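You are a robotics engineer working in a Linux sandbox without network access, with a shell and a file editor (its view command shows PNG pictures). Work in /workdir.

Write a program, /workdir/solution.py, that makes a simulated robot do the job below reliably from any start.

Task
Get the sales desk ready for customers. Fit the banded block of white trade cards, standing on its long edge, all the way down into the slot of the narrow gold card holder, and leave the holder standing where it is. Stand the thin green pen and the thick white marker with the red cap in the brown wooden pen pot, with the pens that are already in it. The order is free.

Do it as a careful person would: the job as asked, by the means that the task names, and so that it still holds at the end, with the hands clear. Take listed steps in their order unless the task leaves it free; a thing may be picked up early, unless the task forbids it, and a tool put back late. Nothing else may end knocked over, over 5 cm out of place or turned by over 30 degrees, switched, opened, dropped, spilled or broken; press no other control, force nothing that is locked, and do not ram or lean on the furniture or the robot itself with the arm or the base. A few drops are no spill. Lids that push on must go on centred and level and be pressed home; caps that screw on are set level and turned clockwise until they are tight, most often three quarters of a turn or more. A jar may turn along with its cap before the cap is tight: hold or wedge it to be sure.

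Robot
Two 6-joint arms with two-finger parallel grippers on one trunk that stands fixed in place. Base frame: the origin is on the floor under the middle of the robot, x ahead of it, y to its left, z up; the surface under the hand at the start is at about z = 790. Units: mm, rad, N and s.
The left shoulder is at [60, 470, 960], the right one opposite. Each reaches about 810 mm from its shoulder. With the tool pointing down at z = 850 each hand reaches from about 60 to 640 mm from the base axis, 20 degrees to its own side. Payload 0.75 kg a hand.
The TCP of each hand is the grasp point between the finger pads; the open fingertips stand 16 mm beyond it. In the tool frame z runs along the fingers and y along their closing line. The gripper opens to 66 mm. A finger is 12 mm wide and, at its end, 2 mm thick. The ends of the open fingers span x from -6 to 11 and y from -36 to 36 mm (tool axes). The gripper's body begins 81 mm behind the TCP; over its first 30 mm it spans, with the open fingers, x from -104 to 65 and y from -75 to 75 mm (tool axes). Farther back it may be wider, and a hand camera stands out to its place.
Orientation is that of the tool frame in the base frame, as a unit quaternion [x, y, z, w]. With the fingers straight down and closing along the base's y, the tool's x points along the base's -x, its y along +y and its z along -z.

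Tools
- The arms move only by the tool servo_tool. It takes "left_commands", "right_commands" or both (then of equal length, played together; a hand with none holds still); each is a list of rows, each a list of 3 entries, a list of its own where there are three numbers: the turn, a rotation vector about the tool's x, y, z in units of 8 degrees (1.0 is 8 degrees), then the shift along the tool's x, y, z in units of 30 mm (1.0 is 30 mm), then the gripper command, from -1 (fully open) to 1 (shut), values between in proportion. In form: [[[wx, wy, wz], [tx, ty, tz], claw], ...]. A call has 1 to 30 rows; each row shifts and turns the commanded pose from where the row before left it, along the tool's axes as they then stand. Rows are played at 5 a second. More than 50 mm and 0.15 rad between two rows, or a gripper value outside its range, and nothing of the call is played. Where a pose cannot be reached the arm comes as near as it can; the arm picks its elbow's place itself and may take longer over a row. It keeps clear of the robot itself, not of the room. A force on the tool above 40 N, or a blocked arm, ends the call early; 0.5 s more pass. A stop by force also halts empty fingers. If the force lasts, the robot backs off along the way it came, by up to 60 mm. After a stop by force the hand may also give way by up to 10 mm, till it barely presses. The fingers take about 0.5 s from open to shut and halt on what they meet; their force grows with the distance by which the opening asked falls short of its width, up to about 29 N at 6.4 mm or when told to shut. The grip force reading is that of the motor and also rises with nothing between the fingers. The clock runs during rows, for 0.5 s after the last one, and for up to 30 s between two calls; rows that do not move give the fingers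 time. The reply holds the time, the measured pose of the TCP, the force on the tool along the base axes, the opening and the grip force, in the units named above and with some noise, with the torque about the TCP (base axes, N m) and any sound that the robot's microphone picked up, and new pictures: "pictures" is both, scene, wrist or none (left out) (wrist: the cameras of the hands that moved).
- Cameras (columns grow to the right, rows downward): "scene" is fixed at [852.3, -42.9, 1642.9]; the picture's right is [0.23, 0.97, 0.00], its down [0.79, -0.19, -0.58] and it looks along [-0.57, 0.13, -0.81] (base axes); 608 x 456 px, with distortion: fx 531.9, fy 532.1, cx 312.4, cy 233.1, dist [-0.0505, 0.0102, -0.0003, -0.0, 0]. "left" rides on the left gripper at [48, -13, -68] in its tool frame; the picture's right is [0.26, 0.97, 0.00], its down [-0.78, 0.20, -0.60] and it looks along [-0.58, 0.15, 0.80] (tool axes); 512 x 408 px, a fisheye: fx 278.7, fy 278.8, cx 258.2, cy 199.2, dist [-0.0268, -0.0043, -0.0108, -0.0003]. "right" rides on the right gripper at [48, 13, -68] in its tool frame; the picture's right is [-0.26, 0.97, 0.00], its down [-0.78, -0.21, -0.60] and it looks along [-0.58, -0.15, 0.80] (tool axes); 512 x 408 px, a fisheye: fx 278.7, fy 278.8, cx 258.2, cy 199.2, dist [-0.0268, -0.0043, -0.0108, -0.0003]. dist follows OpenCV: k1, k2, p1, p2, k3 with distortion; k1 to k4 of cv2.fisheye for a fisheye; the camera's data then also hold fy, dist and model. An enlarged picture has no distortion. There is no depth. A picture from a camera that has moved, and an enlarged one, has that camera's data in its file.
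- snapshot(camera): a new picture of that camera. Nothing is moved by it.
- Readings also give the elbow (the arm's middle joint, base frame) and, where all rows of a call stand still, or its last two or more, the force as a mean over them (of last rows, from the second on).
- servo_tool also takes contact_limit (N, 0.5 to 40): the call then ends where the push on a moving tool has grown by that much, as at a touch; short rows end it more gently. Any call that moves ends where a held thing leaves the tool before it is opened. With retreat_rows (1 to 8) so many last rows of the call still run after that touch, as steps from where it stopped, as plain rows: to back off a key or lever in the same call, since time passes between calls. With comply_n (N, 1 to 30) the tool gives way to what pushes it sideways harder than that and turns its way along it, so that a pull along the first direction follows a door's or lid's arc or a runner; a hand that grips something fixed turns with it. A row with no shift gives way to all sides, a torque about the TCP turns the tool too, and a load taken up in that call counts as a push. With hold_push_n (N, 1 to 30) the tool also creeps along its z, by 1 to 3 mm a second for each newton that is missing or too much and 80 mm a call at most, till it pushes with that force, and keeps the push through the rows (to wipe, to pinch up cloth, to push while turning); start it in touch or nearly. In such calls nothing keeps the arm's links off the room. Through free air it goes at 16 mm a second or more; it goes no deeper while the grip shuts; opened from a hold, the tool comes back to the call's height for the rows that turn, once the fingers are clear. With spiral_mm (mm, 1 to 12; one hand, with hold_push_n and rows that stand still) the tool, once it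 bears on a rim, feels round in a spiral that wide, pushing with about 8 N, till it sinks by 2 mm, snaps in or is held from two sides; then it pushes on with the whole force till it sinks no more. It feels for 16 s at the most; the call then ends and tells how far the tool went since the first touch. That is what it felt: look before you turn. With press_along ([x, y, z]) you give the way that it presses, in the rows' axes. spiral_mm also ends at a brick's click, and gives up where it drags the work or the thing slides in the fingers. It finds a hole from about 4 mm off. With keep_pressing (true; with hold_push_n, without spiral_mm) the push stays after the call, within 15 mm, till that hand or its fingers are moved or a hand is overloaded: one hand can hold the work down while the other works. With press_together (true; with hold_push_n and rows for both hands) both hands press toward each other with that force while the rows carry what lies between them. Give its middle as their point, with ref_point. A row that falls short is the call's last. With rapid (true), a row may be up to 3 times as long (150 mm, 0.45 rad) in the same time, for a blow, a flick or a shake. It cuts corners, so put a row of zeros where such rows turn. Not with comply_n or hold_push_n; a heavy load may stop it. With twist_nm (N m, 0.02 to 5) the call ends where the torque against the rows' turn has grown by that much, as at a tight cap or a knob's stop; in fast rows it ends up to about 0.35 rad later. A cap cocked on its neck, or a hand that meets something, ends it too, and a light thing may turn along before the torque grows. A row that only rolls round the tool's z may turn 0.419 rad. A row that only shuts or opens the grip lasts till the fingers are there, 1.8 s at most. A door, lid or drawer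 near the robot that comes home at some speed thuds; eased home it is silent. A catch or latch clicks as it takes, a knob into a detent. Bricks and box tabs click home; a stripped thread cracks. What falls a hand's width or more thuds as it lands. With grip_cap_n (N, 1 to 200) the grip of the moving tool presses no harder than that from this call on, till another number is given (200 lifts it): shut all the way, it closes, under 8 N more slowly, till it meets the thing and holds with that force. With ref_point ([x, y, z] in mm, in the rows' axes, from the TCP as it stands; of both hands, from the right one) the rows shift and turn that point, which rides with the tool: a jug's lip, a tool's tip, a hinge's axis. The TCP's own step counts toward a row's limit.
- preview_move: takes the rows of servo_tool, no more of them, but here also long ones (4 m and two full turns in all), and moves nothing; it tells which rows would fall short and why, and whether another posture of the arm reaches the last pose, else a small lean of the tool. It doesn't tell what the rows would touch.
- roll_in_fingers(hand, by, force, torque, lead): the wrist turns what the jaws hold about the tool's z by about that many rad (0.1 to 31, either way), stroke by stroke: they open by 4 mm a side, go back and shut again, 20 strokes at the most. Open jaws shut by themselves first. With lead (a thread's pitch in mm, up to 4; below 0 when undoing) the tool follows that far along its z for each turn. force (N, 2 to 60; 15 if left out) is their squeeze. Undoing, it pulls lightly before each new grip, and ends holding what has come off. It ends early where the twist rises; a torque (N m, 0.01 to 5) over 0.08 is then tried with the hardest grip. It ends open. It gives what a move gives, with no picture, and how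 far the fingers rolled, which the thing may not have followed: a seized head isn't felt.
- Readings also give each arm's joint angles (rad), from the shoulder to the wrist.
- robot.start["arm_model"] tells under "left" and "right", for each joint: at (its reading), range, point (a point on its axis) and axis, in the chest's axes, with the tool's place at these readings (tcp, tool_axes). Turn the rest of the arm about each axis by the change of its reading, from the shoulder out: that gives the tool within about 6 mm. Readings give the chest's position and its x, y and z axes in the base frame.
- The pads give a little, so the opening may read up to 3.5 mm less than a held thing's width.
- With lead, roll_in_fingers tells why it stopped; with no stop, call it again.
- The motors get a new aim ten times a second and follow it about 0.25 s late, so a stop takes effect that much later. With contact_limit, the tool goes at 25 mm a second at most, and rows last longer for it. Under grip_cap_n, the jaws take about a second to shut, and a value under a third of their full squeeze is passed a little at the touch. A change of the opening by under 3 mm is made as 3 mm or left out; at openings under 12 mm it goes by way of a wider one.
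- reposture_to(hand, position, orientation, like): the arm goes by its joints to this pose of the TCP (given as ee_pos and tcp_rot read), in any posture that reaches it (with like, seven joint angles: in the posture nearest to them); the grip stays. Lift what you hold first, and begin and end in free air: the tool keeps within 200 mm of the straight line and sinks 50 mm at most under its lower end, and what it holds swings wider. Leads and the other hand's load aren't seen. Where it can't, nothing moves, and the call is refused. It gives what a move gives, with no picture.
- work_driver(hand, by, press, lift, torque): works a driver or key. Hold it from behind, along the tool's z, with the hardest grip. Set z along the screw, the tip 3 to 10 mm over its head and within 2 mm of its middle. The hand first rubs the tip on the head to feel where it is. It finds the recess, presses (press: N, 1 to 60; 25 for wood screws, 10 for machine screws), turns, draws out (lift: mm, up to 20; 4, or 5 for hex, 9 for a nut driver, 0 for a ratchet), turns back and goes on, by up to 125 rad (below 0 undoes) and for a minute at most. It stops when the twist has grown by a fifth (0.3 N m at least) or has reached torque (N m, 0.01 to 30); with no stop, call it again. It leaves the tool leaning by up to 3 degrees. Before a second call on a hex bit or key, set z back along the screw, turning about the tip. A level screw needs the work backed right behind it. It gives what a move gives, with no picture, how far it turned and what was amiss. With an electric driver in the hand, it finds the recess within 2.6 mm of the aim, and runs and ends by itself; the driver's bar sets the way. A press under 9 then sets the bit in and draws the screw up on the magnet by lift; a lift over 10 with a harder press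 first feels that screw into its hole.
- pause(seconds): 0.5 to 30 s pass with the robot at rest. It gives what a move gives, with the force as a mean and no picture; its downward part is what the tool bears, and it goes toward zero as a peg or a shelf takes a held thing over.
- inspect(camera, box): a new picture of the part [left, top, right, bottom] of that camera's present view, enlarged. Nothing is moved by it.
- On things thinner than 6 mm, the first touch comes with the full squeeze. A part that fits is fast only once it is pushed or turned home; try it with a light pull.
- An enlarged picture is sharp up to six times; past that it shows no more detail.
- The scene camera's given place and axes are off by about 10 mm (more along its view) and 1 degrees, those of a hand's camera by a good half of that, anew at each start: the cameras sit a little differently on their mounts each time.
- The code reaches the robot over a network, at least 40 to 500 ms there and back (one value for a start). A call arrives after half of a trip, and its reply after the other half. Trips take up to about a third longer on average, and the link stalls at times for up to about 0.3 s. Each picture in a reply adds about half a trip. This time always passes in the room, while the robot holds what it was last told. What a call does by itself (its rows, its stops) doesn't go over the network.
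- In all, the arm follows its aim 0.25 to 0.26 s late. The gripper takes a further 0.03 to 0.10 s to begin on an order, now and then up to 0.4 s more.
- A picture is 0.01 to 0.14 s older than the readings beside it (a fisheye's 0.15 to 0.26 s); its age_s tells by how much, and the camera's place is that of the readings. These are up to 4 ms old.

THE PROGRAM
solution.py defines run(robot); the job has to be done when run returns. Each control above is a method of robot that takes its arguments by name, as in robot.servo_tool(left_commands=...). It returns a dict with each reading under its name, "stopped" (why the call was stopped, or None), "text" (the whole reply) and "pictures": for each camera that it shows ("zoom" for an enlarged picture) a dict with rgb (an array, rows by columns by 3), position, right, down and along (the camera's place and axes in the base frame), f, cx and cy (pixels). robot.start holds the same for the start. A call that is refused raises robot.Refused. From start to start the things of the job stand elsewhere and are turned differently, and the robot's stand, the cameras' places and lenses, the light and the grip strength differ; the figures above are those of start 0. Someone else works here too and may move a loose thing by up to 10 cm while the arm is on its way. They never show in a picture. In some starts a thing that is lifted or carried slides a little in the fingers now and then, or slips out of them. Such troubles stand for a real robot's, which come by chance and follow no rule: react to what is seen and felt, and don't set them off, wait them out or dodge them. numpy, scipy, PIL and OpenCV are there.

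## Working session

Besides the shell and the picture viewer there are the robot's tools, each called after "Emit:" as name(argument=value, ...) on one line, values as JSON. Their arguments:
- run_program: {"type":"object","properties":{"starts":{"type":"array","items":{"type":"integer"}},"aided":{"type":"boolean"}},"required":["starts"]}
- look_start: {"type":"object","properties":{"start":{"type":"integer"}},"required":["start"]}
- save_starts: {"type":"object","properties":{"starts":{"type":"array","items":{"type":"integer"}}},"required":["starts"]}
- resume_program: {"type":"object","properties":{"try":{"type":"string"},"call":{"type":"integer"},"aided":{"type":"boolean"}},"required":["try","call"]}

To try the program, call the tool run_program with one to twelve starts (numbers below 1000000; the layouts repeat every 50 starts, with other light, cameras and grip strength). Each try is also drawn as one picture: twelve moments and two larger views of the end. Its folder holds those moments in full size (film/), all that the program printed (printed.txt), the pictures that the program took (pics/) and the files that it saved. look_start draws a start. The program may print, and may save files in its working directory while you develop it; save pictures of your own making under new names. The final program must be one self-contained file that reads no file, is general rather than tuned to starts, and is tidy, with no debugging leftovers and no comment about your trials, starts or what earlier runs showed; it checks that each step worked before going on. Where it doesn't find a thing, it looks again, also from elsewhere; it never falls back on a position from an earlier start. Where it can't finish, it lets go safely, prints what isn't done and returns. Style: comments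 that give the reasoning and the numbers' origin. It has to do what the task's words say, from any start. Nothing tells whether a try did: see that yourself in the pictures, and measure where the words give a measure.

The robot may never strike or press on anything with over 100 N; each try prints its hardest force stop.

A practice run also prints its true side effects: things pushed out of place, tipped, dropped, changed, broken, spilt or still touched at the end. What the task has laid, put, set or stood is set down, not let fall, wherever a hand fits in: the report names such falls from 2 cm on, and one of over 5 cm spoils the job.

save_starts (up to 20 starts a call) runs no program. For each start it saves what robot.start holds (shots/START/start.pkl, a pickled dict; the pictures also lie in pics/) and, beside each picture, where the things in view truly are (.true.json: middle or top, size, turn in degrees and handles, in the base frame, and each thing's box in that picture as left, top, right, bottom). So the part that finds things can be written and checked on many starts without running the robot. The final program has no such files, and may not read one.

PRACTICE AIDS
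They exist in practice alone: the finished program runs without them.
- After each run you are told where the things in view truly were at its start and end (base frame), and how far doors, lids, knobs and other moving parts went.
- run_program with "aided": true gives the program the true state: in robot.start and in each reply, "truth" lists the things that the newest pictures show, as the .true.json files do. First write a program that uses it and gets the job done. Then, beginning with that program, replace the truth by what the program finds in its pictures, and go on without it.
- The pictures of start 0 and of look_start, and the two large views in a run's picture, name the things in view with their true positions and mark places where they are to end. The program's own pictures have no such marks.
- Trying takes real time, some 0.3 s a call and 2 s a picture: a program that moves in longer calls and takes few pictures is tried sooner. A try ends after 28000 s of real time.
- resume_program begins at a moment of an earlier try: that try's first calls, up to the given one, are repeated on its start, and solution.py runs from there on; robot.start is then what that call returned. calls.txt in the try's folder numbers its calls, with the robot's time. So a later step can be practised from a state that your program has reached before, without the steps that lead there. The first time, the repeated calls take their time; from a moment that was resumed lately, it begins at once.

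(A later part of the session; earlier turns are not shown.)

```bash
cd /workdir; cat src/10_geometry.py src/20_shapes.py
```

```text
"""Get the sales desk ready: cards into their holder, pen and marker into the pen pot.

The things are found by colour templates and then measured by fitting their edges. All measurements
go into one least-squares survey, which also yields the errors of the joint readings and of the camera
mounts, so that hands and things are known in one frame to a millimetre or two. Each thing is then
picked, measured again in the fingers, set down and checked. What one grasp can't bring to its place is
first put down where a better grasp, of either hand, can take it.

Units are mm and rad. A pose is a 4 x 4 matrix, in the base frame unless its name says otherwise.
"""
import itertools
from collections import namedtuple

import cv2
import numpy as np
from scipy.linalg import block_diag
from scipy.ndimage import binary_fill_holes
from scipy.spatial import ConvexHull

DEG = np.pi / 180
DESK = 790.0  # height of the desk top, from the robot's description
SIDES = ("left", "right")
OTHER = {"left": "right", "right": "left"}


class Setback(Exception):
    """A step didn't work. The thing it concerns is looked for again and the step is planned anew."""


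# ---------------------------------------------------------------------------------------------------
# Poses. Most helpers also take stacks of them.
# ---------------------------------------------------------------------------------------------------

def shift(x=0.0, y=0.0, z=0.0):
    pose = np.zeros((*np.broadcast(x, y, z).shape, 4, 4)) + np.eye(4)
    pose[..., 0, 3], pose[..., 1, 3], pose[..., 2, 3] = x, y, z
    return pose


def turn(axis, angle):
    """The pose that turns about the x, y or z axis."""
    i, j = {"x": (1, 2), "y": (2, 0), "z": (0, 1)}[axis]
    pose = np.zeros((*np.shape(angle), 4, 4)) + np.eye(4)
    pose[..., i, i] = pose[..., j, j] = np.cos(angle)
    pose[..., j, i] = np.sin(angle)
    pose[..., i, j] = -pose[..., j, i]
    return pose


def twist(vector):
    """The pose made of a rotation vector and a shift."""
    pose = shift(*vector[3:])
    pose[:3, :3] = cv2.Rodrigues(np.asarray(vector[:3], float))[0]
    return pose


def untwist(pose):
    return np.r_[cv2.Rodrigues(np.ascontiguousarray(pose[:3, :3]))[0].ravel(), pose[:3, 3]]


def adjoint(pose):
    """Maps a small twist in the pose's own frame to the same motion in the base frame."""
    x, y, z = pose[:3, 3]
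    result = np.zeros((6, 6))
    result[:3, :3] = result[3:, 3:] = pose[:3, :3]
    result[3:, :3] = np.array([[0, -z, y], [z, 0, -x], [-y, x, 0]]) @ pose[:3, :3]
    return result


def inverse(pose):
    result = pose.copy()
    result[..., :3, :3] = np.swapaxes(pose[..., :3, :3], -1, -2)
    result[..., :3, 3] = -(result[..., :3, :3] @ pose[..., :3, 3:])[..., 0]
    return result


def apply(pose, points):
    points = np.asarray(points)
    origin = pose[..., :3, 3] if points.ndim == 1 else pose[..., None, :3, 3]
    return points @ np.swapaxes(pose[..., :3, :3], -1, -2) + origin


def planar(x, y, yaw):
    return shift(x, y) @ turn("z", yaw)


def apart(a, b):
    """Distance and angle between two poses."""
    step = untwist(inverse(a) @ b)
    return np.linalg.norm(step[3:]), np.linalg.norm(step[:3])


def line(a, b, step):
    """Poses from a (left out) to b, at most `step` mm and a matching angle apart."""
    whole = untwist(inverse(a) @ b)
    count = int(max(np.linalg.norm(whole[3:]), 250 * np.linalg.norm(whole[:3])) / step) + 1
    return np.array([a @ twist(whole * (k + 1) / count) for k in range(count)])


def unit(vectors):
    return vectors / (np.linalg.norm(vectors, axis=-1, keepdims=True) + 1e-12)


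def wrap(angle):
    return (angle + np.pi) % (2 * np.pi) - np.pi


def ramp(value, zero, one):
    return np.clip((value - zero) / (one - zero), 0, 1)


def from_quaternion(quaternion, position):
    v, w = np.array(quaternion[:3], float), quaternion[3]
    return twist(np.r_[unit(v) * 2 * np.arctan2(np.linalg.norm(v), w), position])


def to_quaternion(pose):
    vector = untwist(pose)[:3]
    half = np.linalg.norm(vector) / 2
    return [*(unit(vector) * np.sin(half)).tolist(), float(np.cos(half))]


def grid(*axes):
    return np.stack(np.meshgrid(*axes, indexing="ij"), -1).reshape(-1, len(axes)).astype(float)


def around(half_width, step):
    count = int(half_width / step + 1e-9)
    return np.arange(-count, count + 1) * step


def circle(step):
    return np.arange(0, 360, step) * DEG


class Chain:
    """Kinematics of one arm: base turn, shoulder, elbow, then a roll-pitch-roll wrist."""

    REAL = [0, 1, 3, 4, 5, 6]  # the third of the seven readings is a joint that doesn't move

    def __init__(self, side, start):
        model = start["arm_model"][side]
        points = np.array(model["point"])
        self.sign = np.sign(model["axis"][0][2])  # the arms are mirror images
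        self.shoulder = points[1] + start["chest position"]
        upper = points[3] - points[1]
        self.upper = np.linalg.norm(upper)
        self.bend = np.arctan2(np.hypot(*upper[:2]), upper[2]) - model["at"][1]
        self.fore = np.linalg.norm(points[5] - points[3])
        self.hand = np.linalg.norm(model["tcp"] - points[5])
        self.low, self.high = np.array(model["range"])[self.REAL].T

    def frames(self, joints):
        """Poses of the six joints and of the tool."""
        q = np.moveaxis(joints, -1, 0)
        base = shift(*self.shoulder) @ turn("z", self.sign * q[0])
        shoulder = base @ turn("y", q[1] + self.bend)
        elbow = shoulder @ shift(z=self.upper) @ turn("y", q[2] - self.bend)
        fore = elbow @ turn("z", self.sign * q[3])
        wrist = fore @ shift(z=self.fore) @ turn("y", q[4])
        roll = wrist @ turn("z", self.sign * q[5])
        return base, shoulder, elbow, fore, wrist, roll, roll @ shift(z=self.hand)

    def tool(self, joints):
        return self.frames(joints)[-1]

    def screws(self, frames):
        """One column per joint: the twist of the hand for a unit turn of that joint."""
        return np.array([adjoint(frame)[:, 1] if joint in (1, 2, 4) else adjoint(frame)[:, 2] * self.sign
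                         for joint, frame in enumerate(frames[:6])]).T

    def solve(self, poses):
        """The two elbow-up postures for each tool pose, and how awkward each is (inf where it can't be had)."""
        wrist = poses[..., :3, 3] - poses[..., :3, 2] * self.hand - self.shoulder
        reach = np.linalg.norm(wrist, axis=-1)
        heading = np.arctan2(wrist[..., 1], wrist[..., 0])
        slope = np.arctan2(np.hypot(wrist[..., 0], wrist[..., 1]), wrist[..., 2])
        excess = self.upper ** 2 - self.fore ** 2
        upper = slope - np.arccos(np.clip((reach ** 2 + excess) / (2 * self.upper * reach), -1, 1))
        fore = slope + np.arccos(np.clip((reach ** 2 - excess) / (2 * self.fore * reach), -1, 1))
        m = turn("y", -fore) @ turn("z", -heading) @ poses
        postures = np.stack([np.stack([self.sign * heading, upper - self.bend, fore - upper + self.bend,
                                       self.sign * np.arctan2(flip * m[..., 1, 2], flip * m[..., 0, 2]),
                                       flip * np.arccos(np.clip(m[..., 2, 2], -1, 1)),
                                       self.sign * np.arctan2(flip * m[..., 2, 1], -flip * m[..., 2, 0])], -1)
                             for flip in (1, -1)], -2)
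        # A stretched elbow, a straight wrist and a joint near its stop leave no room for corrections.
        spare = (self.upper + self.fore - reach)[..., None]
        room = np.minimum(postures - self.low, self.high - postures).min(-1)
        cost = 3 * ramp(spare, 35, 4) ** 2 + 3 * ramp(room, 0.35, 0.05) ** 2
        cost += 5 * ramp(abs(postures[..., 4]), 0.5, 0.15) ** 2 + 0.35 * abs(postures[..., 3])
        return postures, np.where((spare > 2) & (room > 0.03), cost, np.inf)

    def nearest(self, pose, joints):
        postures, _ = self.solve(pose)
        return postures[abs(postures - joints).sum(1).argmin()]

    def loads(self, joints):
        """Rough gravity torque (N m) on each joint, from three lumps of under a kilogram each."""
        frames = self.frames(joints)
        screws, torques = self.screws(frames), np.zeros(6)
        for last, mass, point in ((1, 0.8, [0, 0, 0.7 * self.upper]), (2, 0.9, [0, 0, 0.5 * self.fore]),
                                  (5, 0.9, [-15, 0, 0.45 * self.hand])):
            x, y, _ = apply(frames[last], point)
            torques[:last + 1] -= 9.81e-3 * mass * (screws[5] + screws[0] * y - screws[1] * x)[:last + 1]
        return torques


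# ---------------------------------------------------------------------------------------------------
# Shapes. The sizes were measured on enlarged pictures of the things.
# ---------------------------------------------------------------------------------------------------

PAINTS = ("gold", "band", "white", "red", "green", "blue", "brown", "dark", "any", "desk")
PAINT = {name: index for index, name in enumerate(PAINTS)}
MISS = PAINT["desk"]  # a ray that misses a shape is expected to see the desk


def box(x, y, z):
    return grid(x, y, z)


def rod(axis, start, end, radius, end_radius=None, sides=12):
    """Corners of a cylinder or cone along the x or z axis."""
    angles = (np.arange(sides) + 0.5) * 2 * np.pi / sides
    ring = np.c_[np.cos(angles), np.sin(angles)] * 2 / (1 + np.cos(np.pi / sides))
    ends = ((start, radius), (end, end_radius or radius))
    corners = np.vstack([np.c_[ring * r, np.full(sides, at)] for at, r in ends])
    return corners if axis == "z" else corners[:, [2, 0, 1]]


def finger(side, gap, length):
    """Corners of the last `length` mm of a finger, which tapers to a 10 x 1.4 mm tip 16 mm past the TCP."""
    corners = [(x, side * (gap / 2 + y), 16 - d) for d in (0, length)
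               for x in (-2 - 0.32 * d, 8 + 0.21 * d) for y in (0.3 + 0.076 * d, 1.7 + 0.4 * d)]
    return np.array(corners)


class Solid:
    """A union of painted convex parts that can be ray-cast."""

    def __init__(self, parts):
        self.parts, self.paints = parts, np.array([PAINT[paint] for _, paint in parts])
        self.hulls = [ConvexHull(corners) for corners, _ in parts]
        self.planes = [np.unique(hull.equations.round(5), axis=0) for hull in self.hulls]

    def cast(self, eye, points):
        """Rays from `eye` through `points`: depth of the first hit (1 = at the point), its paint and normal."""
        ways = points - eye
        depth, paint = np.full(len(ways), np.inf), np.full(len(ways), MISS)
        normal = np.zeros_like(ways)
        for planes, part_paint in zip(self.planes, self.paints):
            closing = ways @ planes[:, :3].T
            closing[closing == 0] = 1e-12
            crossing = -(planes[:, :3] @ eye + planes[:, 3]) / closing
            entries = np.where(closing < 0, crossing, -np.inf)
            entry = entries.max(1)
            hit = (entry > 0) & (entry < np.where(closing > 0, crossing, np.inf).min(1)) & (entry < depth)
            depth[hit], paint[hit] = entry[hit], part_paint
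            normal[hit] = planes[entries[hit].argmax(1), :3]
        return depth, paint, normal


class Shape(Solid):
    """A solid that can be looked for: it has colour templates and sample points on its edges."""

    def __init__(self, parts, key, halo, spacing=3.0, round_about=None):
        super().__init__(parts)
        self.key, self.round_about = PAINT[key], round_about  # the axis (0 to 2) that a round thing turns about
        self.corners = np.vstack([corners for corners, _ in parts])
        self.low, self.high = self.corners.min(0), self.corners.max(0)
        self.middle = (self.low + self.high) / 2
        self.radius = np.linalg.norm(self.corners - self.middle, axis=1).max()
        edges = [edge for hull in self.hulls for edge in self._edge_samples(hull, spacing)]
        self.edge_points, self.edge_ways, self.edge_faces = (np.array(column) for column in zip(*edges))

        # Template rays aim at points spread through each part and a halo around it.
        random = np.random.default_rng(0)
        spans = [(corners.min(0) - halo, corners.max(0) + halo) for corners, _ in parts]
        shares = np.array([np.prod(np.sort(high - low)[1:]) ** 0.7 for low, high in spans])
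        counts = (shares / shares.sum() * 520).astype(int)
        self.targets = np.vstack([random.uniform(*span, (count, 3)) for span, count in zip(spans, counts)])
        self.target_paints = np.repeat(self.paints, counts)
        self.templates = {}

    @staticmethod
    def _edge_samples(hull, spacing):
        samples = []
        for face, neighbours in enumerate(hull.neighbors):
            for corner, other in enumerate(neighbours):
                normals = hull.equations[[face, other], :3]
                if face < other and normals[0] @ normals[1] < 0.999:
                    a, b = hull.points[np.delete(hull.simplices[face], corner)]
                    count = max(1, int(np.linalg.norm(b - a) / spacing))
                    samples += [(a + (b - a) * (k + 0.5) / count, unit(b - a), normals) for k in range(count)]
        return samples

    def template(self, eye):
        """Points, colour-map layers and weights that score how well a picture shows the shape from `eye`."""
        distance = np.linalg.norm(eye - self.middle)
        key = (*np.round((eye - self.middle) / distance * 9).astype(int), round(np.log(distance) * 5))
        if key not in self.templates:
            depth, paint, _ = self.cast(eye, self.targets)
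            hit = paint != MISS
            points = eye + (self.targets - eye) * np.where(hit, depth, 1)[:, None]
            counts = np.bincount(paint, minlength=len(PAINTS))
            counts[[MISS, PAINT["any"]]] = 0
            # Each paint counts by the root of its area, so that a narrow band or cap still has a say.
            weights = np.where(counts > 0, np.maximum(counts, 4) ** -0.5, 0)[paint]
            weights /= max(weights.sum(), 1e-9)
            weights[~hit] = 1 / max((~hit).sum(), 1)
            self.templates[key] = points, np.where(hit, paint, self.target_paints + len(PAINTS)), weights
        return self.templates[key]

    def edges(self, eye):
        """Edge samples that show from `eye`: points, directions, sideways steps, paints on either side."""
        sight = self.edge_points - eye
        facing = np.einsum("nkj,nj->nk", self.edge_faces, sight)
        sharp = (self.edge_faces[:, 0] * self.edge_faces[:, 1]).sum(1) < 0.6
        keep = (facing.prod(1) < 0) | (sharp & (facing.min(1) < 0))
        points, ways, sight = self.edge_points[keep], self.edge_ways[keep], sight[keep]
        distance = np.linalg.norm(sight, axis=1)
        across = unit(np.cross(ways, sight))
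        (depth_a, paint_a, normal_a), (depth_b, paint_b, normal_b) = (
            self.cast(eye, points + across * step) for step in (-0.4, 0.4))
        uncovered = (self.cast(eye, points)[0] - 1) * distance > -0.2
        step = abs(np.minimum(depth_a, 9) - np.minimum(depth_b, 9)) * distance > 5
        real = (paint_a != paint_b) | step | ((normal_a * normal_b).sum(1) < 0.6)
        keep = uncovered & real & (np.minimum(paint_a, paint_b) < PAINT["any"])
        return points[keep], ways[keep], across[keep], np.c_[paint_a, paint_b][keep]


# The holder is an open box with a taller plate on its +y wall. Origin: the middle of its underside.
HOLDER_FLOOR, HOLDER_RIM, HOLDER_TOP = 6.0, 30.0, 54.5
HOLDER_PARTS = [box((-52.5, 52.5), (-20, -17.8), (0, HOLDER_RIM)), box((-52.5, 52.5), (17.8, 20), (0, HOLDER_RIM)),
                box((-52.5, -50.3), (-20, 20), (0, HOLDER_RIM)), box((50.3, 52.5), (-20, 20), (0, HOLDER_RIM)),
                box((-52, 52), (17.4, 20), (HOLDER_RIM, HOLDER_TOP)), box((-52.5, 52.5), (-20, 20), (0, HOLDER_FLOOR))]
# The pot's origin is the middle of its underside, too.
POT_FLOOR, POT_RIM, POT_INSIDE, POT_OUTSIDE = 6.0, 115.0, 40.0, 48.0
# The cards and the two pens have their origin in their middle and their length along x.
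SHAPES = {
    "holder": Shape([(part, "gold") for part in HOLDER_PARTS], "gold", 6),
    "pot": Shape([(rod("z", 0, POT_RIM, 45.7, sides=24), "brown"), (rod("z", 0, 10, POT_OUTSIDE, sides=24), "brown"),
                  (rod("z", POT_RIM - 1, POT_RIM + 0.05, POT_INSIDE, sides=24), "any")], "brown", 7, 5, 2),
    "cards": Shape([(box((-45, 45), (-10, 10), (-27, 27)), "white"),
                    (box((-45.3, 45.3), (-10.3, 10.3), (-15.5, -7.5)), "band")], "white", 6),
    "pen": Shape([(rod("x", -71, -62, 1.8), "any"), (rod("x", -62, -59, 3.5, 5), "green"),
                  (rod("x", -59, 19.5, 5), "green"), (rod("x", 19.5, 53, 4.7), "dark"),
                  (rod("x", 53, 71, 3.7, 0.5), "any")], "green", 5, 3, 0),
    "marker": Shape([(rod("x", -67.5, -59, 8.5), "red"), (rod("x", -59, 19.5, 8.5), "white"),
                     (rod("x", 19.5, 22, 8.7), "any"), (rod("x", 22, 63, 9), "red"),
                     (rod("x", 63, 67.5, 9, 7), "red")], "red", 6, 3, 0),
    # The monitor's origin is under its middle; its screen faces -x.
    "monitor": Shape([(box((-14, 14), (-275, 275), (70, 410)), "dark"),
                      (box((-80, 80), (-110, 110), (0, 14)), "dark")], "dark", 25, 20),
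}
FINGERS = Shape([(finger(side, 66, 40), "dark") for side in (-1, 1)], "dark", 4, 1.0)
```

```bash
cd /workdir; cat src/30_vision.py src/40_survey.py
```

```text
# ---------------------------------------------------------------------------------------------------
# Pictures
# ---------------------------------------------------------------------------------------------------

# A shape's pose in a camera, with the share and the number of its edge samples that agree with it.
Fit = namedtuple("Fit", "pose bias information share count")


def sample(image, pixels):
    pixels = pixels.astype(np.float32)
    return cv2.remap(image, pixels[..., 0], pixels[..., 1], cv2.INTER_LINEAR, borderMode=cv2.BORDER_REPLICATE)


class View:
    """One picture with its lens and with the stances that the arms had when it was taken."""

    def __init__(self, source, picture, stances):
        self.source, self.lens, self.stances = source, picture, stances
        self.rgb = picture["rgb"].astype(np.float32)
        self.size = np.array(self.rgb.shape[1::-1])
        self.colours = self.layers = self.contrast = None

    def pixels(self, points):
        """Project points given in the camera's frame, by OpenCV's lens models."""
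        lens, model = self.lens, self.lens.get("model")
        x, y, z = np.moveaxis(points, -1, 0)
        if model == "fisheye":
            radius = np.hypot(x, y) + 1e-9
            angle = np.minimum(np.arctan2(radius, z), 1.45)
            scale = angle * np.polyval([*lens["dist"][::-1], 1], angle ** 2) / radius
        else:
            scale = 1 / np.maximum(z, 1e-3)
            if model == "radial":
                square = np.minimum((x * x + y * y) * scale ** 2, 1.5)
                scale = scale * np.polyval([lens["dist"][4], lens["dist"][1], lens["dist"][0], 1], square)
        return np.stack([lens["f"] * x * scale + lens["cx"], lens.get("fy", lens["f"]) * y * scale + lens["cy"]], -1)

    def shows(self, pixels, border=0):
        return ((pixels >= border) & (pixels <= self.size - 1 - border)).all(-1)

    def desk_colour(self, camera, known):
        """The desk's colour in this picture. With `known` from this camera, only similar pixels count."""
        spots = grid(np.arange(300, 700, 5), np.arange(-450, 350, 5), [DESK])
        pixels = self.pixels(apply(inverse(camera), spots))
        pixels = pixels[self.shows(pixels)].astype(int)
        values = self.rgb[pixels[:, 1], pixels[:, 0]]
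        values = values[(values.min(1) > 80) & (values.min(1) > 0.72 * values.max(1))]
        if known is not None:
            ratio = np.log(values / known)
            values = values[(abs(ratio[:, 0] - ratio[:, 1]) < 0.04) & (abs(ratio[:, 1] - ratio[:, 2]) < 0.05)]
        if len(values) >= 30:
            return np.median(values, axis=0)
        return known if known is not None else np.array([175.0, 190.0, 185.0])  # pale grey-green glass

    def classify(self, desk):
        """Rate each pixel for each paint. Colours are taken relative to the desk, which cancels the light."""
        logs = np.log((cv2.GaussianBlur(self.rgb, (0, 0), 0.7) + 10) / (desk + 10).astype(np.float32))
        light, warm, yellow = logs.max(2), logs[..., 0] - logs[..., 1], logs[..., 1] - logs[..., 2]
        bright, grey = ramp(light, -0.65, -0.45), ramp(abs(yellow), 0.16, 0.10)
        # White paper is 7 to 10 % redder than the greenish desk, less so where the picture burns out.
        redder = np.clip(np.log((min(desk[1] * 1.25, 255) + 10) / (min(desk[0] * 1.25, 255) + 10)), 0.04, 0.09)
        paper = ramp(warm, 0.3 * redder, 0.7 * redder)
        ochre = ramp(warm, 0.0, 0.08) * ramp(warm, 1.15, 0.95)
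        maps = {
            "gold": ochre * ramp(yellow, 0.25, 0.5) * ramp(light, -1.7, -1.3),
            "band": ochre * ramp(warm, 0.1, 0.2) * ramp(yellow, 0.1, 0.3) * ramp(light, -1.3, -0.9),
            "white": bright * ramp(yellow, 0.16, 0.10) * paper * ramp(warm, 0.28, 0.2),
            "red": ramp(warm, 0.45, 0.8) * ramp(yellow / np.maximum(warm, 0.1), 0.5, 0.3) * ramp(light, -1.6, -1.2),
            "green": ramp(warm, -0.12, -0.3) * ramp(yellow, 0.05, 0.2),
            "blue": ramp(yellow, -0.15, -0.35) * ramp(warm, 0.05, -0.1),
            "brown": ramp(warm, 0.14, 0.28) * ramp(yellow, -0.05, 0.05) * ramp(light, -0.3, -0.55)
            * ramp(yellow, 1.0, 0.75),
            "dark": ramp(light, -0.75, -1.1) * ramp(abs(warm - 0.05), 0.4, 0.25) * ramp(abs(yellow), 0.4, 0.25),
            "any": np.zeros_like(light),
            "desk": bright * grey * (1 - paper) * ramp(warm, -0.14, -0.08),
        }
        # The pot's flanks are so dark that they have hardly any colour.
        maps["brown"] = np.maximum(maps["brown"], 0.55 * ramp(light, -0.6, -0.9) * ramp(warm, -0.2, -0.1)
                                   * ramp(yellow, -0.35, -0.25))
        self.colours = np.stack([maps[name] for name in PAINTS]).astype(np.float32)
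        # Inside a template the right paint counts for it and bare desk against it. Anything else may be
        # in front of the thing and counts little. In the halo, the thing's paint counts against it.
        inside = np.maximum(self.colours, 0)
        inside[PAINT["white"]] = np.maximum(maps["white"], 0.7 * maps["blue"])  # the cards' print is blue
        inside = inside - (1 - inside) * (0.15 + 0.85 * maps["desk"])
        self.layers = np.pad(np.concatenate([inside, -self.colours]), ((0, 0), (1, 1), (1, 1)))
        red, green, blue = np.moveaxis(self.rgb * (180 / desk).astype(np.float32), 2, 0)
        self.contrast = np.dstack([(red + green + blue) / 3, 2 * (red - green), green - blue])

    def match(self, shape, plane, rest, spots, yaw):
        """Template scores (1 = perfect) of a shape at `spots` of a plane, whose pose in the camera is given."""
        pose = plane @ planar(*spots.mean(0), yaw) @ rest
        points, layers, weights = shape.template(inverse(pose)[:3, 3])
        moves = (spots - spots.mean(0)) @ plane[:3, :2].T
        pixels = self.pixels(apply(pose, points).astype(np.float32) + moves[:, None].astype(np.float32))
        pixels = np.clip(pixels + 1.5, 0, self.size + 1).astype(int)
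        return self.layers[layers, pixels[..., 1], pixels[..., 0]] @ weights

    def search(self, shape, plane, rest, spots, yaws, step, count=3):
        """The best few distinct (score, x, y, yaw) of a shape on a plane, polished to about a millimetre."""
        distance = np.linalg.norm(apply(plane, [*spots.mean(0), 0]))
        tiles = np.floor(spots / max(15, 0.09 * distance))
        found = []
        for tile in np.unique(tiles, axis=0):
            group = spots[(tiles == tile).all(1)]
            for yaw in yaws:
                scores = self.match(shape, plane, rest, group, yaw)
                found.append((scores.max(), *group[scores.argmax()], yaw))
        seeds = []
        for seed in sorted(found, reverse=True)[:150]:
            if len(seeds) < count and all(np.hypot(seed[1] - s[1], seed[2] - s[2]) > 25
                                          or abs(wrap(seed[3] - s[3])) > 40 * DEG for s in seeds):
                seeds.append(seed)
        polished = []
        for best in seeds:
            for scale in (1, 0.6, 0.35, 0.2):
                group = grid(around(2, 1), around(2, 1)) * step * scale * 0.6 + best[1:3]
                tries = []
                for yaw in best[3] + (around(2, 1) * 4 * DEG * scale if len(yaws) > 1 else np.zeros(1)):
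                    scores = self.match(shape, plane, rest, group, yaw)
                    tries.append((scores.max(), *group[scores.argmax()], yaw))
                best = max(tries)
            polished.append(best)
        return sorted(polished, reverse=True)

    def likely(self, shape, plane, rest, spots):
        """Those spots near which the picture has some of the shape's main colour."""
        middles = apply(plane, np.c_[spots, np.zeros(len(spots))] + apply(rest, shape.middle) * [0, 0, 1])
        pixels = self.pixels(middles)
        away = cv2.distanceTransform(1 - cv2.erode((self.colours[shape.key] > 0.6).astype(np.uint8),
                                                   np.ones((2, 2), np.uint8)), cv2.DIST_L2, 3)
        near = np.clip(pixels, 0, self.size - 1)
        gap = away[near[:, 1].astype(int), near[:, 0].astype(int)] + np.linalg.norm(pixels - near, axis=1)
        return spots[gap * np.linalg.norm(middles, axis=1) / self.lens["f"] < 0.42 * shape.radius]

    def find_edges(self, shape, pose, window, hidden):
        """Look for each model edge within `window` mm: by paint while that is wide, by contrast at the end."""
        points, ways, across, paints = shape.edges(inverse(pose)[:3, 3])
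        seen = apply(pose, points)
        pixels = self.pixels(seen)
        keep = self.shows(pixels, 4) & (seen[:, 2] > 30)
        if hidden is not None:
            keep &= ~hidden(seen)
        if keep.sum() < 12:
            return None
        points, ways, across, paints, seen, pixels = (a[keep] for a in (points, ways, across, paints, seen, pixels))
        along = unit(self.pixels(apply(pose, points + 0.2 * ways)) - pixels)
        sideways = self.pixels(apply(pose, points + 0.2 * across)) - pixels
        normal = along[:, ::-1] * [1, -1]
        scale = (sideways * normal).sum(1) / 0.2  # pixels per mm
        normal, scale = normal * np.sign(scale)[:, None], np.maximum(abs(scale), 0.05)
        pitch = np.maximum(window * scale, 2.0) / 12
        offsets = np.arange(-12, 13) * pitch[:, None]
        line = pixels[:, None] + offsets[..., None] * normal[:, None]

        def paint_at(side, distance):
            spots = line + (2 * side - 1) * distance[:, None, None] * normal[:, None]
            values = np.zeros(offsets.shape, np.float32)
            for paint in np.unique(paints):
                rows = paints == paint
                layer = sample(self.colours[paint], spots)
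                values += layer * (rows[:, side].astype(np.float32) - (rows[:, 1 - side] & ~rows[:, side]))[:, None]
            return values

        near = np.maximum(1.5 * pitch, 2.0)
        before, after = paint_at(0, near), paint_at(1, near)
        own = np.where(paints == MISS, 0, 1)
        backed = np.maximum(before * own[:, :1], after * own[:, 1:])
        outline = paints[:, :1] != paints[:, 1:]
        if window > 1.3:
            strength = (before + after) * (backed > 0.3) * outline
            enough = 0.5
        else:
            steps = sum(sample(self.contrast, line + (k * along + normal)[:, None])
                        - sample(self.contrast, line + (k * along - normal)[:, None]) for k in (-2, -1, 0, 1, 2))
            # An outline has its paint on one side only, a crease on both: that keeps close edges apart.
            fitting = np.where(outline, ramp(before + after, 0.1, 0.8), ramp(before + after, 1.2, 1.8))
            strength = np.linalg.norm(steps, axis=2) / 5 * (0.05 + 0.95 * fitting)
            strength *= backed.max(1, keepdims=True) > 0.3
            enough = 6
        best = (strength * np.exp(-0.5 * (np.arange(-12, 13) / 12) ** 2)).argmax(1)
        rows = np.arange(len(best))
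        top = strength[rows, best]
        # The edge lies in the middle of the hill around the best response.
        hill = np.maximum(strength - 0.7 * top[:, None], 0) * (abs(np.arange(25) - best[:, None]) <= 4)
        offset = (hill * offsets).sum(1) / (hill.sum(1) + 1e-9)
        good = (top > enough) & (best > 0) & (best < 24)
        # Faint creases, and samples with no trace of the thing or of the desk (they lie behind something),
        # aren't held against the fit.
        due = outline[:, 0] & (paints != PAINT["any"]).all(1)
        due &= np.maximum(backed.max(1), sample(self.colours[MISS], line).min(1)) > 0.3
        return (points[good], (pixels + offset[:, None] * normal)[good], normal[good], scale[good]), (due | good).sum()

    def fit(self, shape, pose, spread, hidden=None, first=5.0):
        """Fit a shape's pose in the camera to its edges, from a guess that is good to `spread` (six sigmas).

        `hidden` tells which points in the camera's frame the robot covers. `first` is the widest window.
        """
        guess, prior = pose, np.diag(np.asarray(spread, float) ** -2)
        windows = [w for w in (14, 10, 7, 5, 3.5, 2.5, 1.7) if w <= first] + [1.2, 1.0, 0.9]
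        for window in windows:
            result = self.find_edges(shape, pose, window, hidden)
            if result is None or len(result[0][0]) < 10:
                if window > 1.3 and result is not None:
                    continue
                return None
            (points, pixels, normals, scale), expected = result
            sigma = np.maximum(0.25 * window, 0.5 / scale)
            for _ in range(3):
                seen = apply(pose, points)
                at = self.pixels(seen)
                misses = ((at - pixels) * normals).sum(1) / scale
                slopes = np.stack([((self.pixels(seen + 0.05 * pose[:3, k]) - at) * normals).sum(1)
                                   for k in range(3)], 1) / (0.05 * scale[:, None])
                jacobian = np.c_[np.cross(points, slopes), slopes]
                # Neighbouring samples err alike: all of them together count as about 40 measurements.
                weights = min(1, 40 / len(points)) / (sigma ** 2 + misses ** 2)
                information = jacobian.T @ (jacobian * weights[:, None])
                pull = jacobian.T @ (weights * misses) + prior @ untwist(inverse(guess) @ pose)
                pose = pose @ twist(-np.linalg.solve(information + prior, pull))
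        agreeing = (abs(misses) < np.maximum(0.5, 1.0 / scale)).sum()
        # The survey has its own prior, so the pull of this one is taken out of the result again.
        bias = np.linalg.solve(information + 0.05 * prior, -prior @ untwist(inverse(guess) @ pose))
        if shape.round_about is not None:
            information[shape.round_about] = information[:, shape.round_about] = 0
        return Fit(pose, bias, information, agreeing / expected, agreeing)




# ---------------------------------------------------------------------------------------------------
# The survey: one least-squares estimate of all that the readings and the camera data get wrong
# ---------------------------------------------------------------------------------------------------

# A pose known up to a small twist (its block of unknowns), in the room or riding on the hand of `side`.
Frame = namedtuple("Frame", "guess block side")
# An arm's joint readings, and the block of unknowns for the play that its joints have in this posture.
Stance = namedtuple("Stance", "joints play")
Sighting = namedtuple("Sighting", "camera thing stances fit weight")


def spread(degrees, millimetres):
    """Six sigmas, for the turns about and the shifts along a frame's axes."""
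    return np.r_[np.broadcast_to(degrees, 3) * DEG, np.broadcast_to(millimetres, 3)]


class Survey:
    def __init__(self, chains):
        self.chains, self.sightings = chains, []
        self.values, self.sigmas, self.covariance = np.zeros(0), np.zeros(0), np.zeros((0, 0))
        # Six joints that each err by 1.5 degrees give the 2 to 6 degrees that the hand is said to be off.
        self.offsets = {side: self.block(np.full(6, 1.5 * DEG)) for side in SIDES}
        # The links also bend under their weight; the light wrist bends more per N m than the shoulder.
        self.sags = {side: self.block(np.array([0.01, 0.05, 0.05, 0.3, 0.3, 0.3]) * DEG) for side in SIDES}

    def block(self, sigmas):
        start = len(self.values)
        self.values, self.sigmas = np.r_[self.values, np.zeros(len(sigmas))], np.r_[self.sigmas, sigmas]
        self.covariance = block_diag(self.covariance, np.diag(np.square(sigmas)))
        return slice(start, len(self.values))

    def frame(self, guess, sigmas, side=None):
        return Frame(guess, self.block(sigmas), side)

    def play(self):
        return self.block(np.array([0.08, 0.08, 0.08, 0.25, 0.2, 0.5]) * DEG)

    def error(self, side, joints, play=None):
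        """What has to be added to the joint readings to get the true angles."""
        error = self.values[self.offsets[side]] + self.values[self.sags[side]] * self.chains[side].loads(joints)
        return error if play is None else error + self.values[play]

    def local(self, frame):
        return frame.guess @ twist(self.values[frame.block])

    def locate(self, frame, stances):
        """A frame's pose, and the twist by which each unknown moves it."""
        pose, slopes = self.local(frame), np.zeros((6, len(self.values)))
        if frame.side:
            chain, (joints, play) = self.chains[frame.side], stances[frame.side]
            frames = chain.frames(joints + self.error(frame.side, joints, play))
            slopes[:, self.offsets[frame.side]] = slopes[:, play] = chain.screws(frames)
            slopes[:, self.sags[frame.side]] = slopes[:, play] * chain.loads(joints)
            pose = frames[-1] @ pose
        slopes[:, frame.block] = adjoint(pose)
        return pose, slopes

    def relate(self, camera, thing, stances):
        """A thing's pose in a camera, and the twist, in the thing's axes, by which each unknown changes it."""
        (eye, eye_slopes), (pose, slopes) = self.locate(camera, stances), self.locate(thing, stances)
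        return inverse(eye) @ pose, adjoint(inverse(pose)) @ (slopes - eye_slopes)

    def expect(self, camera, thing, stances):
        """A thing's pose in a camera, with its six sigmas."""
        pose, slopes = self.relate(camera, thing, stances)
        return pose, np.sqrt(np.diag(slopes @ self.covariance @ slopes.T))

    def residual(self, sighting):
        pose, slopes = self.relate(sighting.camera, sighting.thing, sighting.stances)
        return untwist(inverse(sighting.fit.pose) @ pose) + sighting.fit.bias, slopes

    def sighting(self, camera, thing, stances, fit):
        # The shapes are good to about 0.3 mm and 0.3 degrees, and their size (hence the range) to 0.6 %.
        eye = inverse(fit.pose)[:3, 3]
        noise = np.diag(spread(0.3, 0.3) ** 2)
        noise[3:, 3:] += np.outer(eye, eye) * 0.006 ** 2
        weight = np.linalg.solve(np.eye(6) + fit.information @ noise, fit.information)
        return Sighting(camera, thing, stances, fit, weight)

    def surprise(self, sighting):
        """The squared distance, in sigmas, of a sighting from what the survey expects."""
        miss, slopes = self.residual(sighting)
        doubt = np.eye(6) + sighting.weight @ slopes @ self.covariance @ slopes.T
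        return miss @ np.linalg.solve(doubt, sighting.weight @ miss)

    def add(self, sighting):
        """Take a sighting in by Gauss-Newton steps. Those that disagree with the rest then count less."""
        self.sightings.append(sighting)
        for step in range(3):
            rows, weighted, misses = [], [], []
            for each in self.sightings:
                miss, slopes = self.residual(each)
                trust = 1 if step == 0 and each is sighting else 1 / (1 + (miss @ each.weight @ miss / 25) ** 2)
                rows.append(slopes * self.sigmas)
                weighted.append(trust * each.weight @ rows[-1])
                misses.append(miss)
            weighted = np.vstack(weighted)
            scaled = np.linalg.inv(np.vstack(rows).T @ weighted + np.eye(len(self.values)))
            self.values -= self.sigmas * (scaled @ (weighted.T @ np.concatenate(misses) + self.values / self.sigmas))
        self.covariance = scaled * np.outer(self.sigmas, self.sigmas)
```

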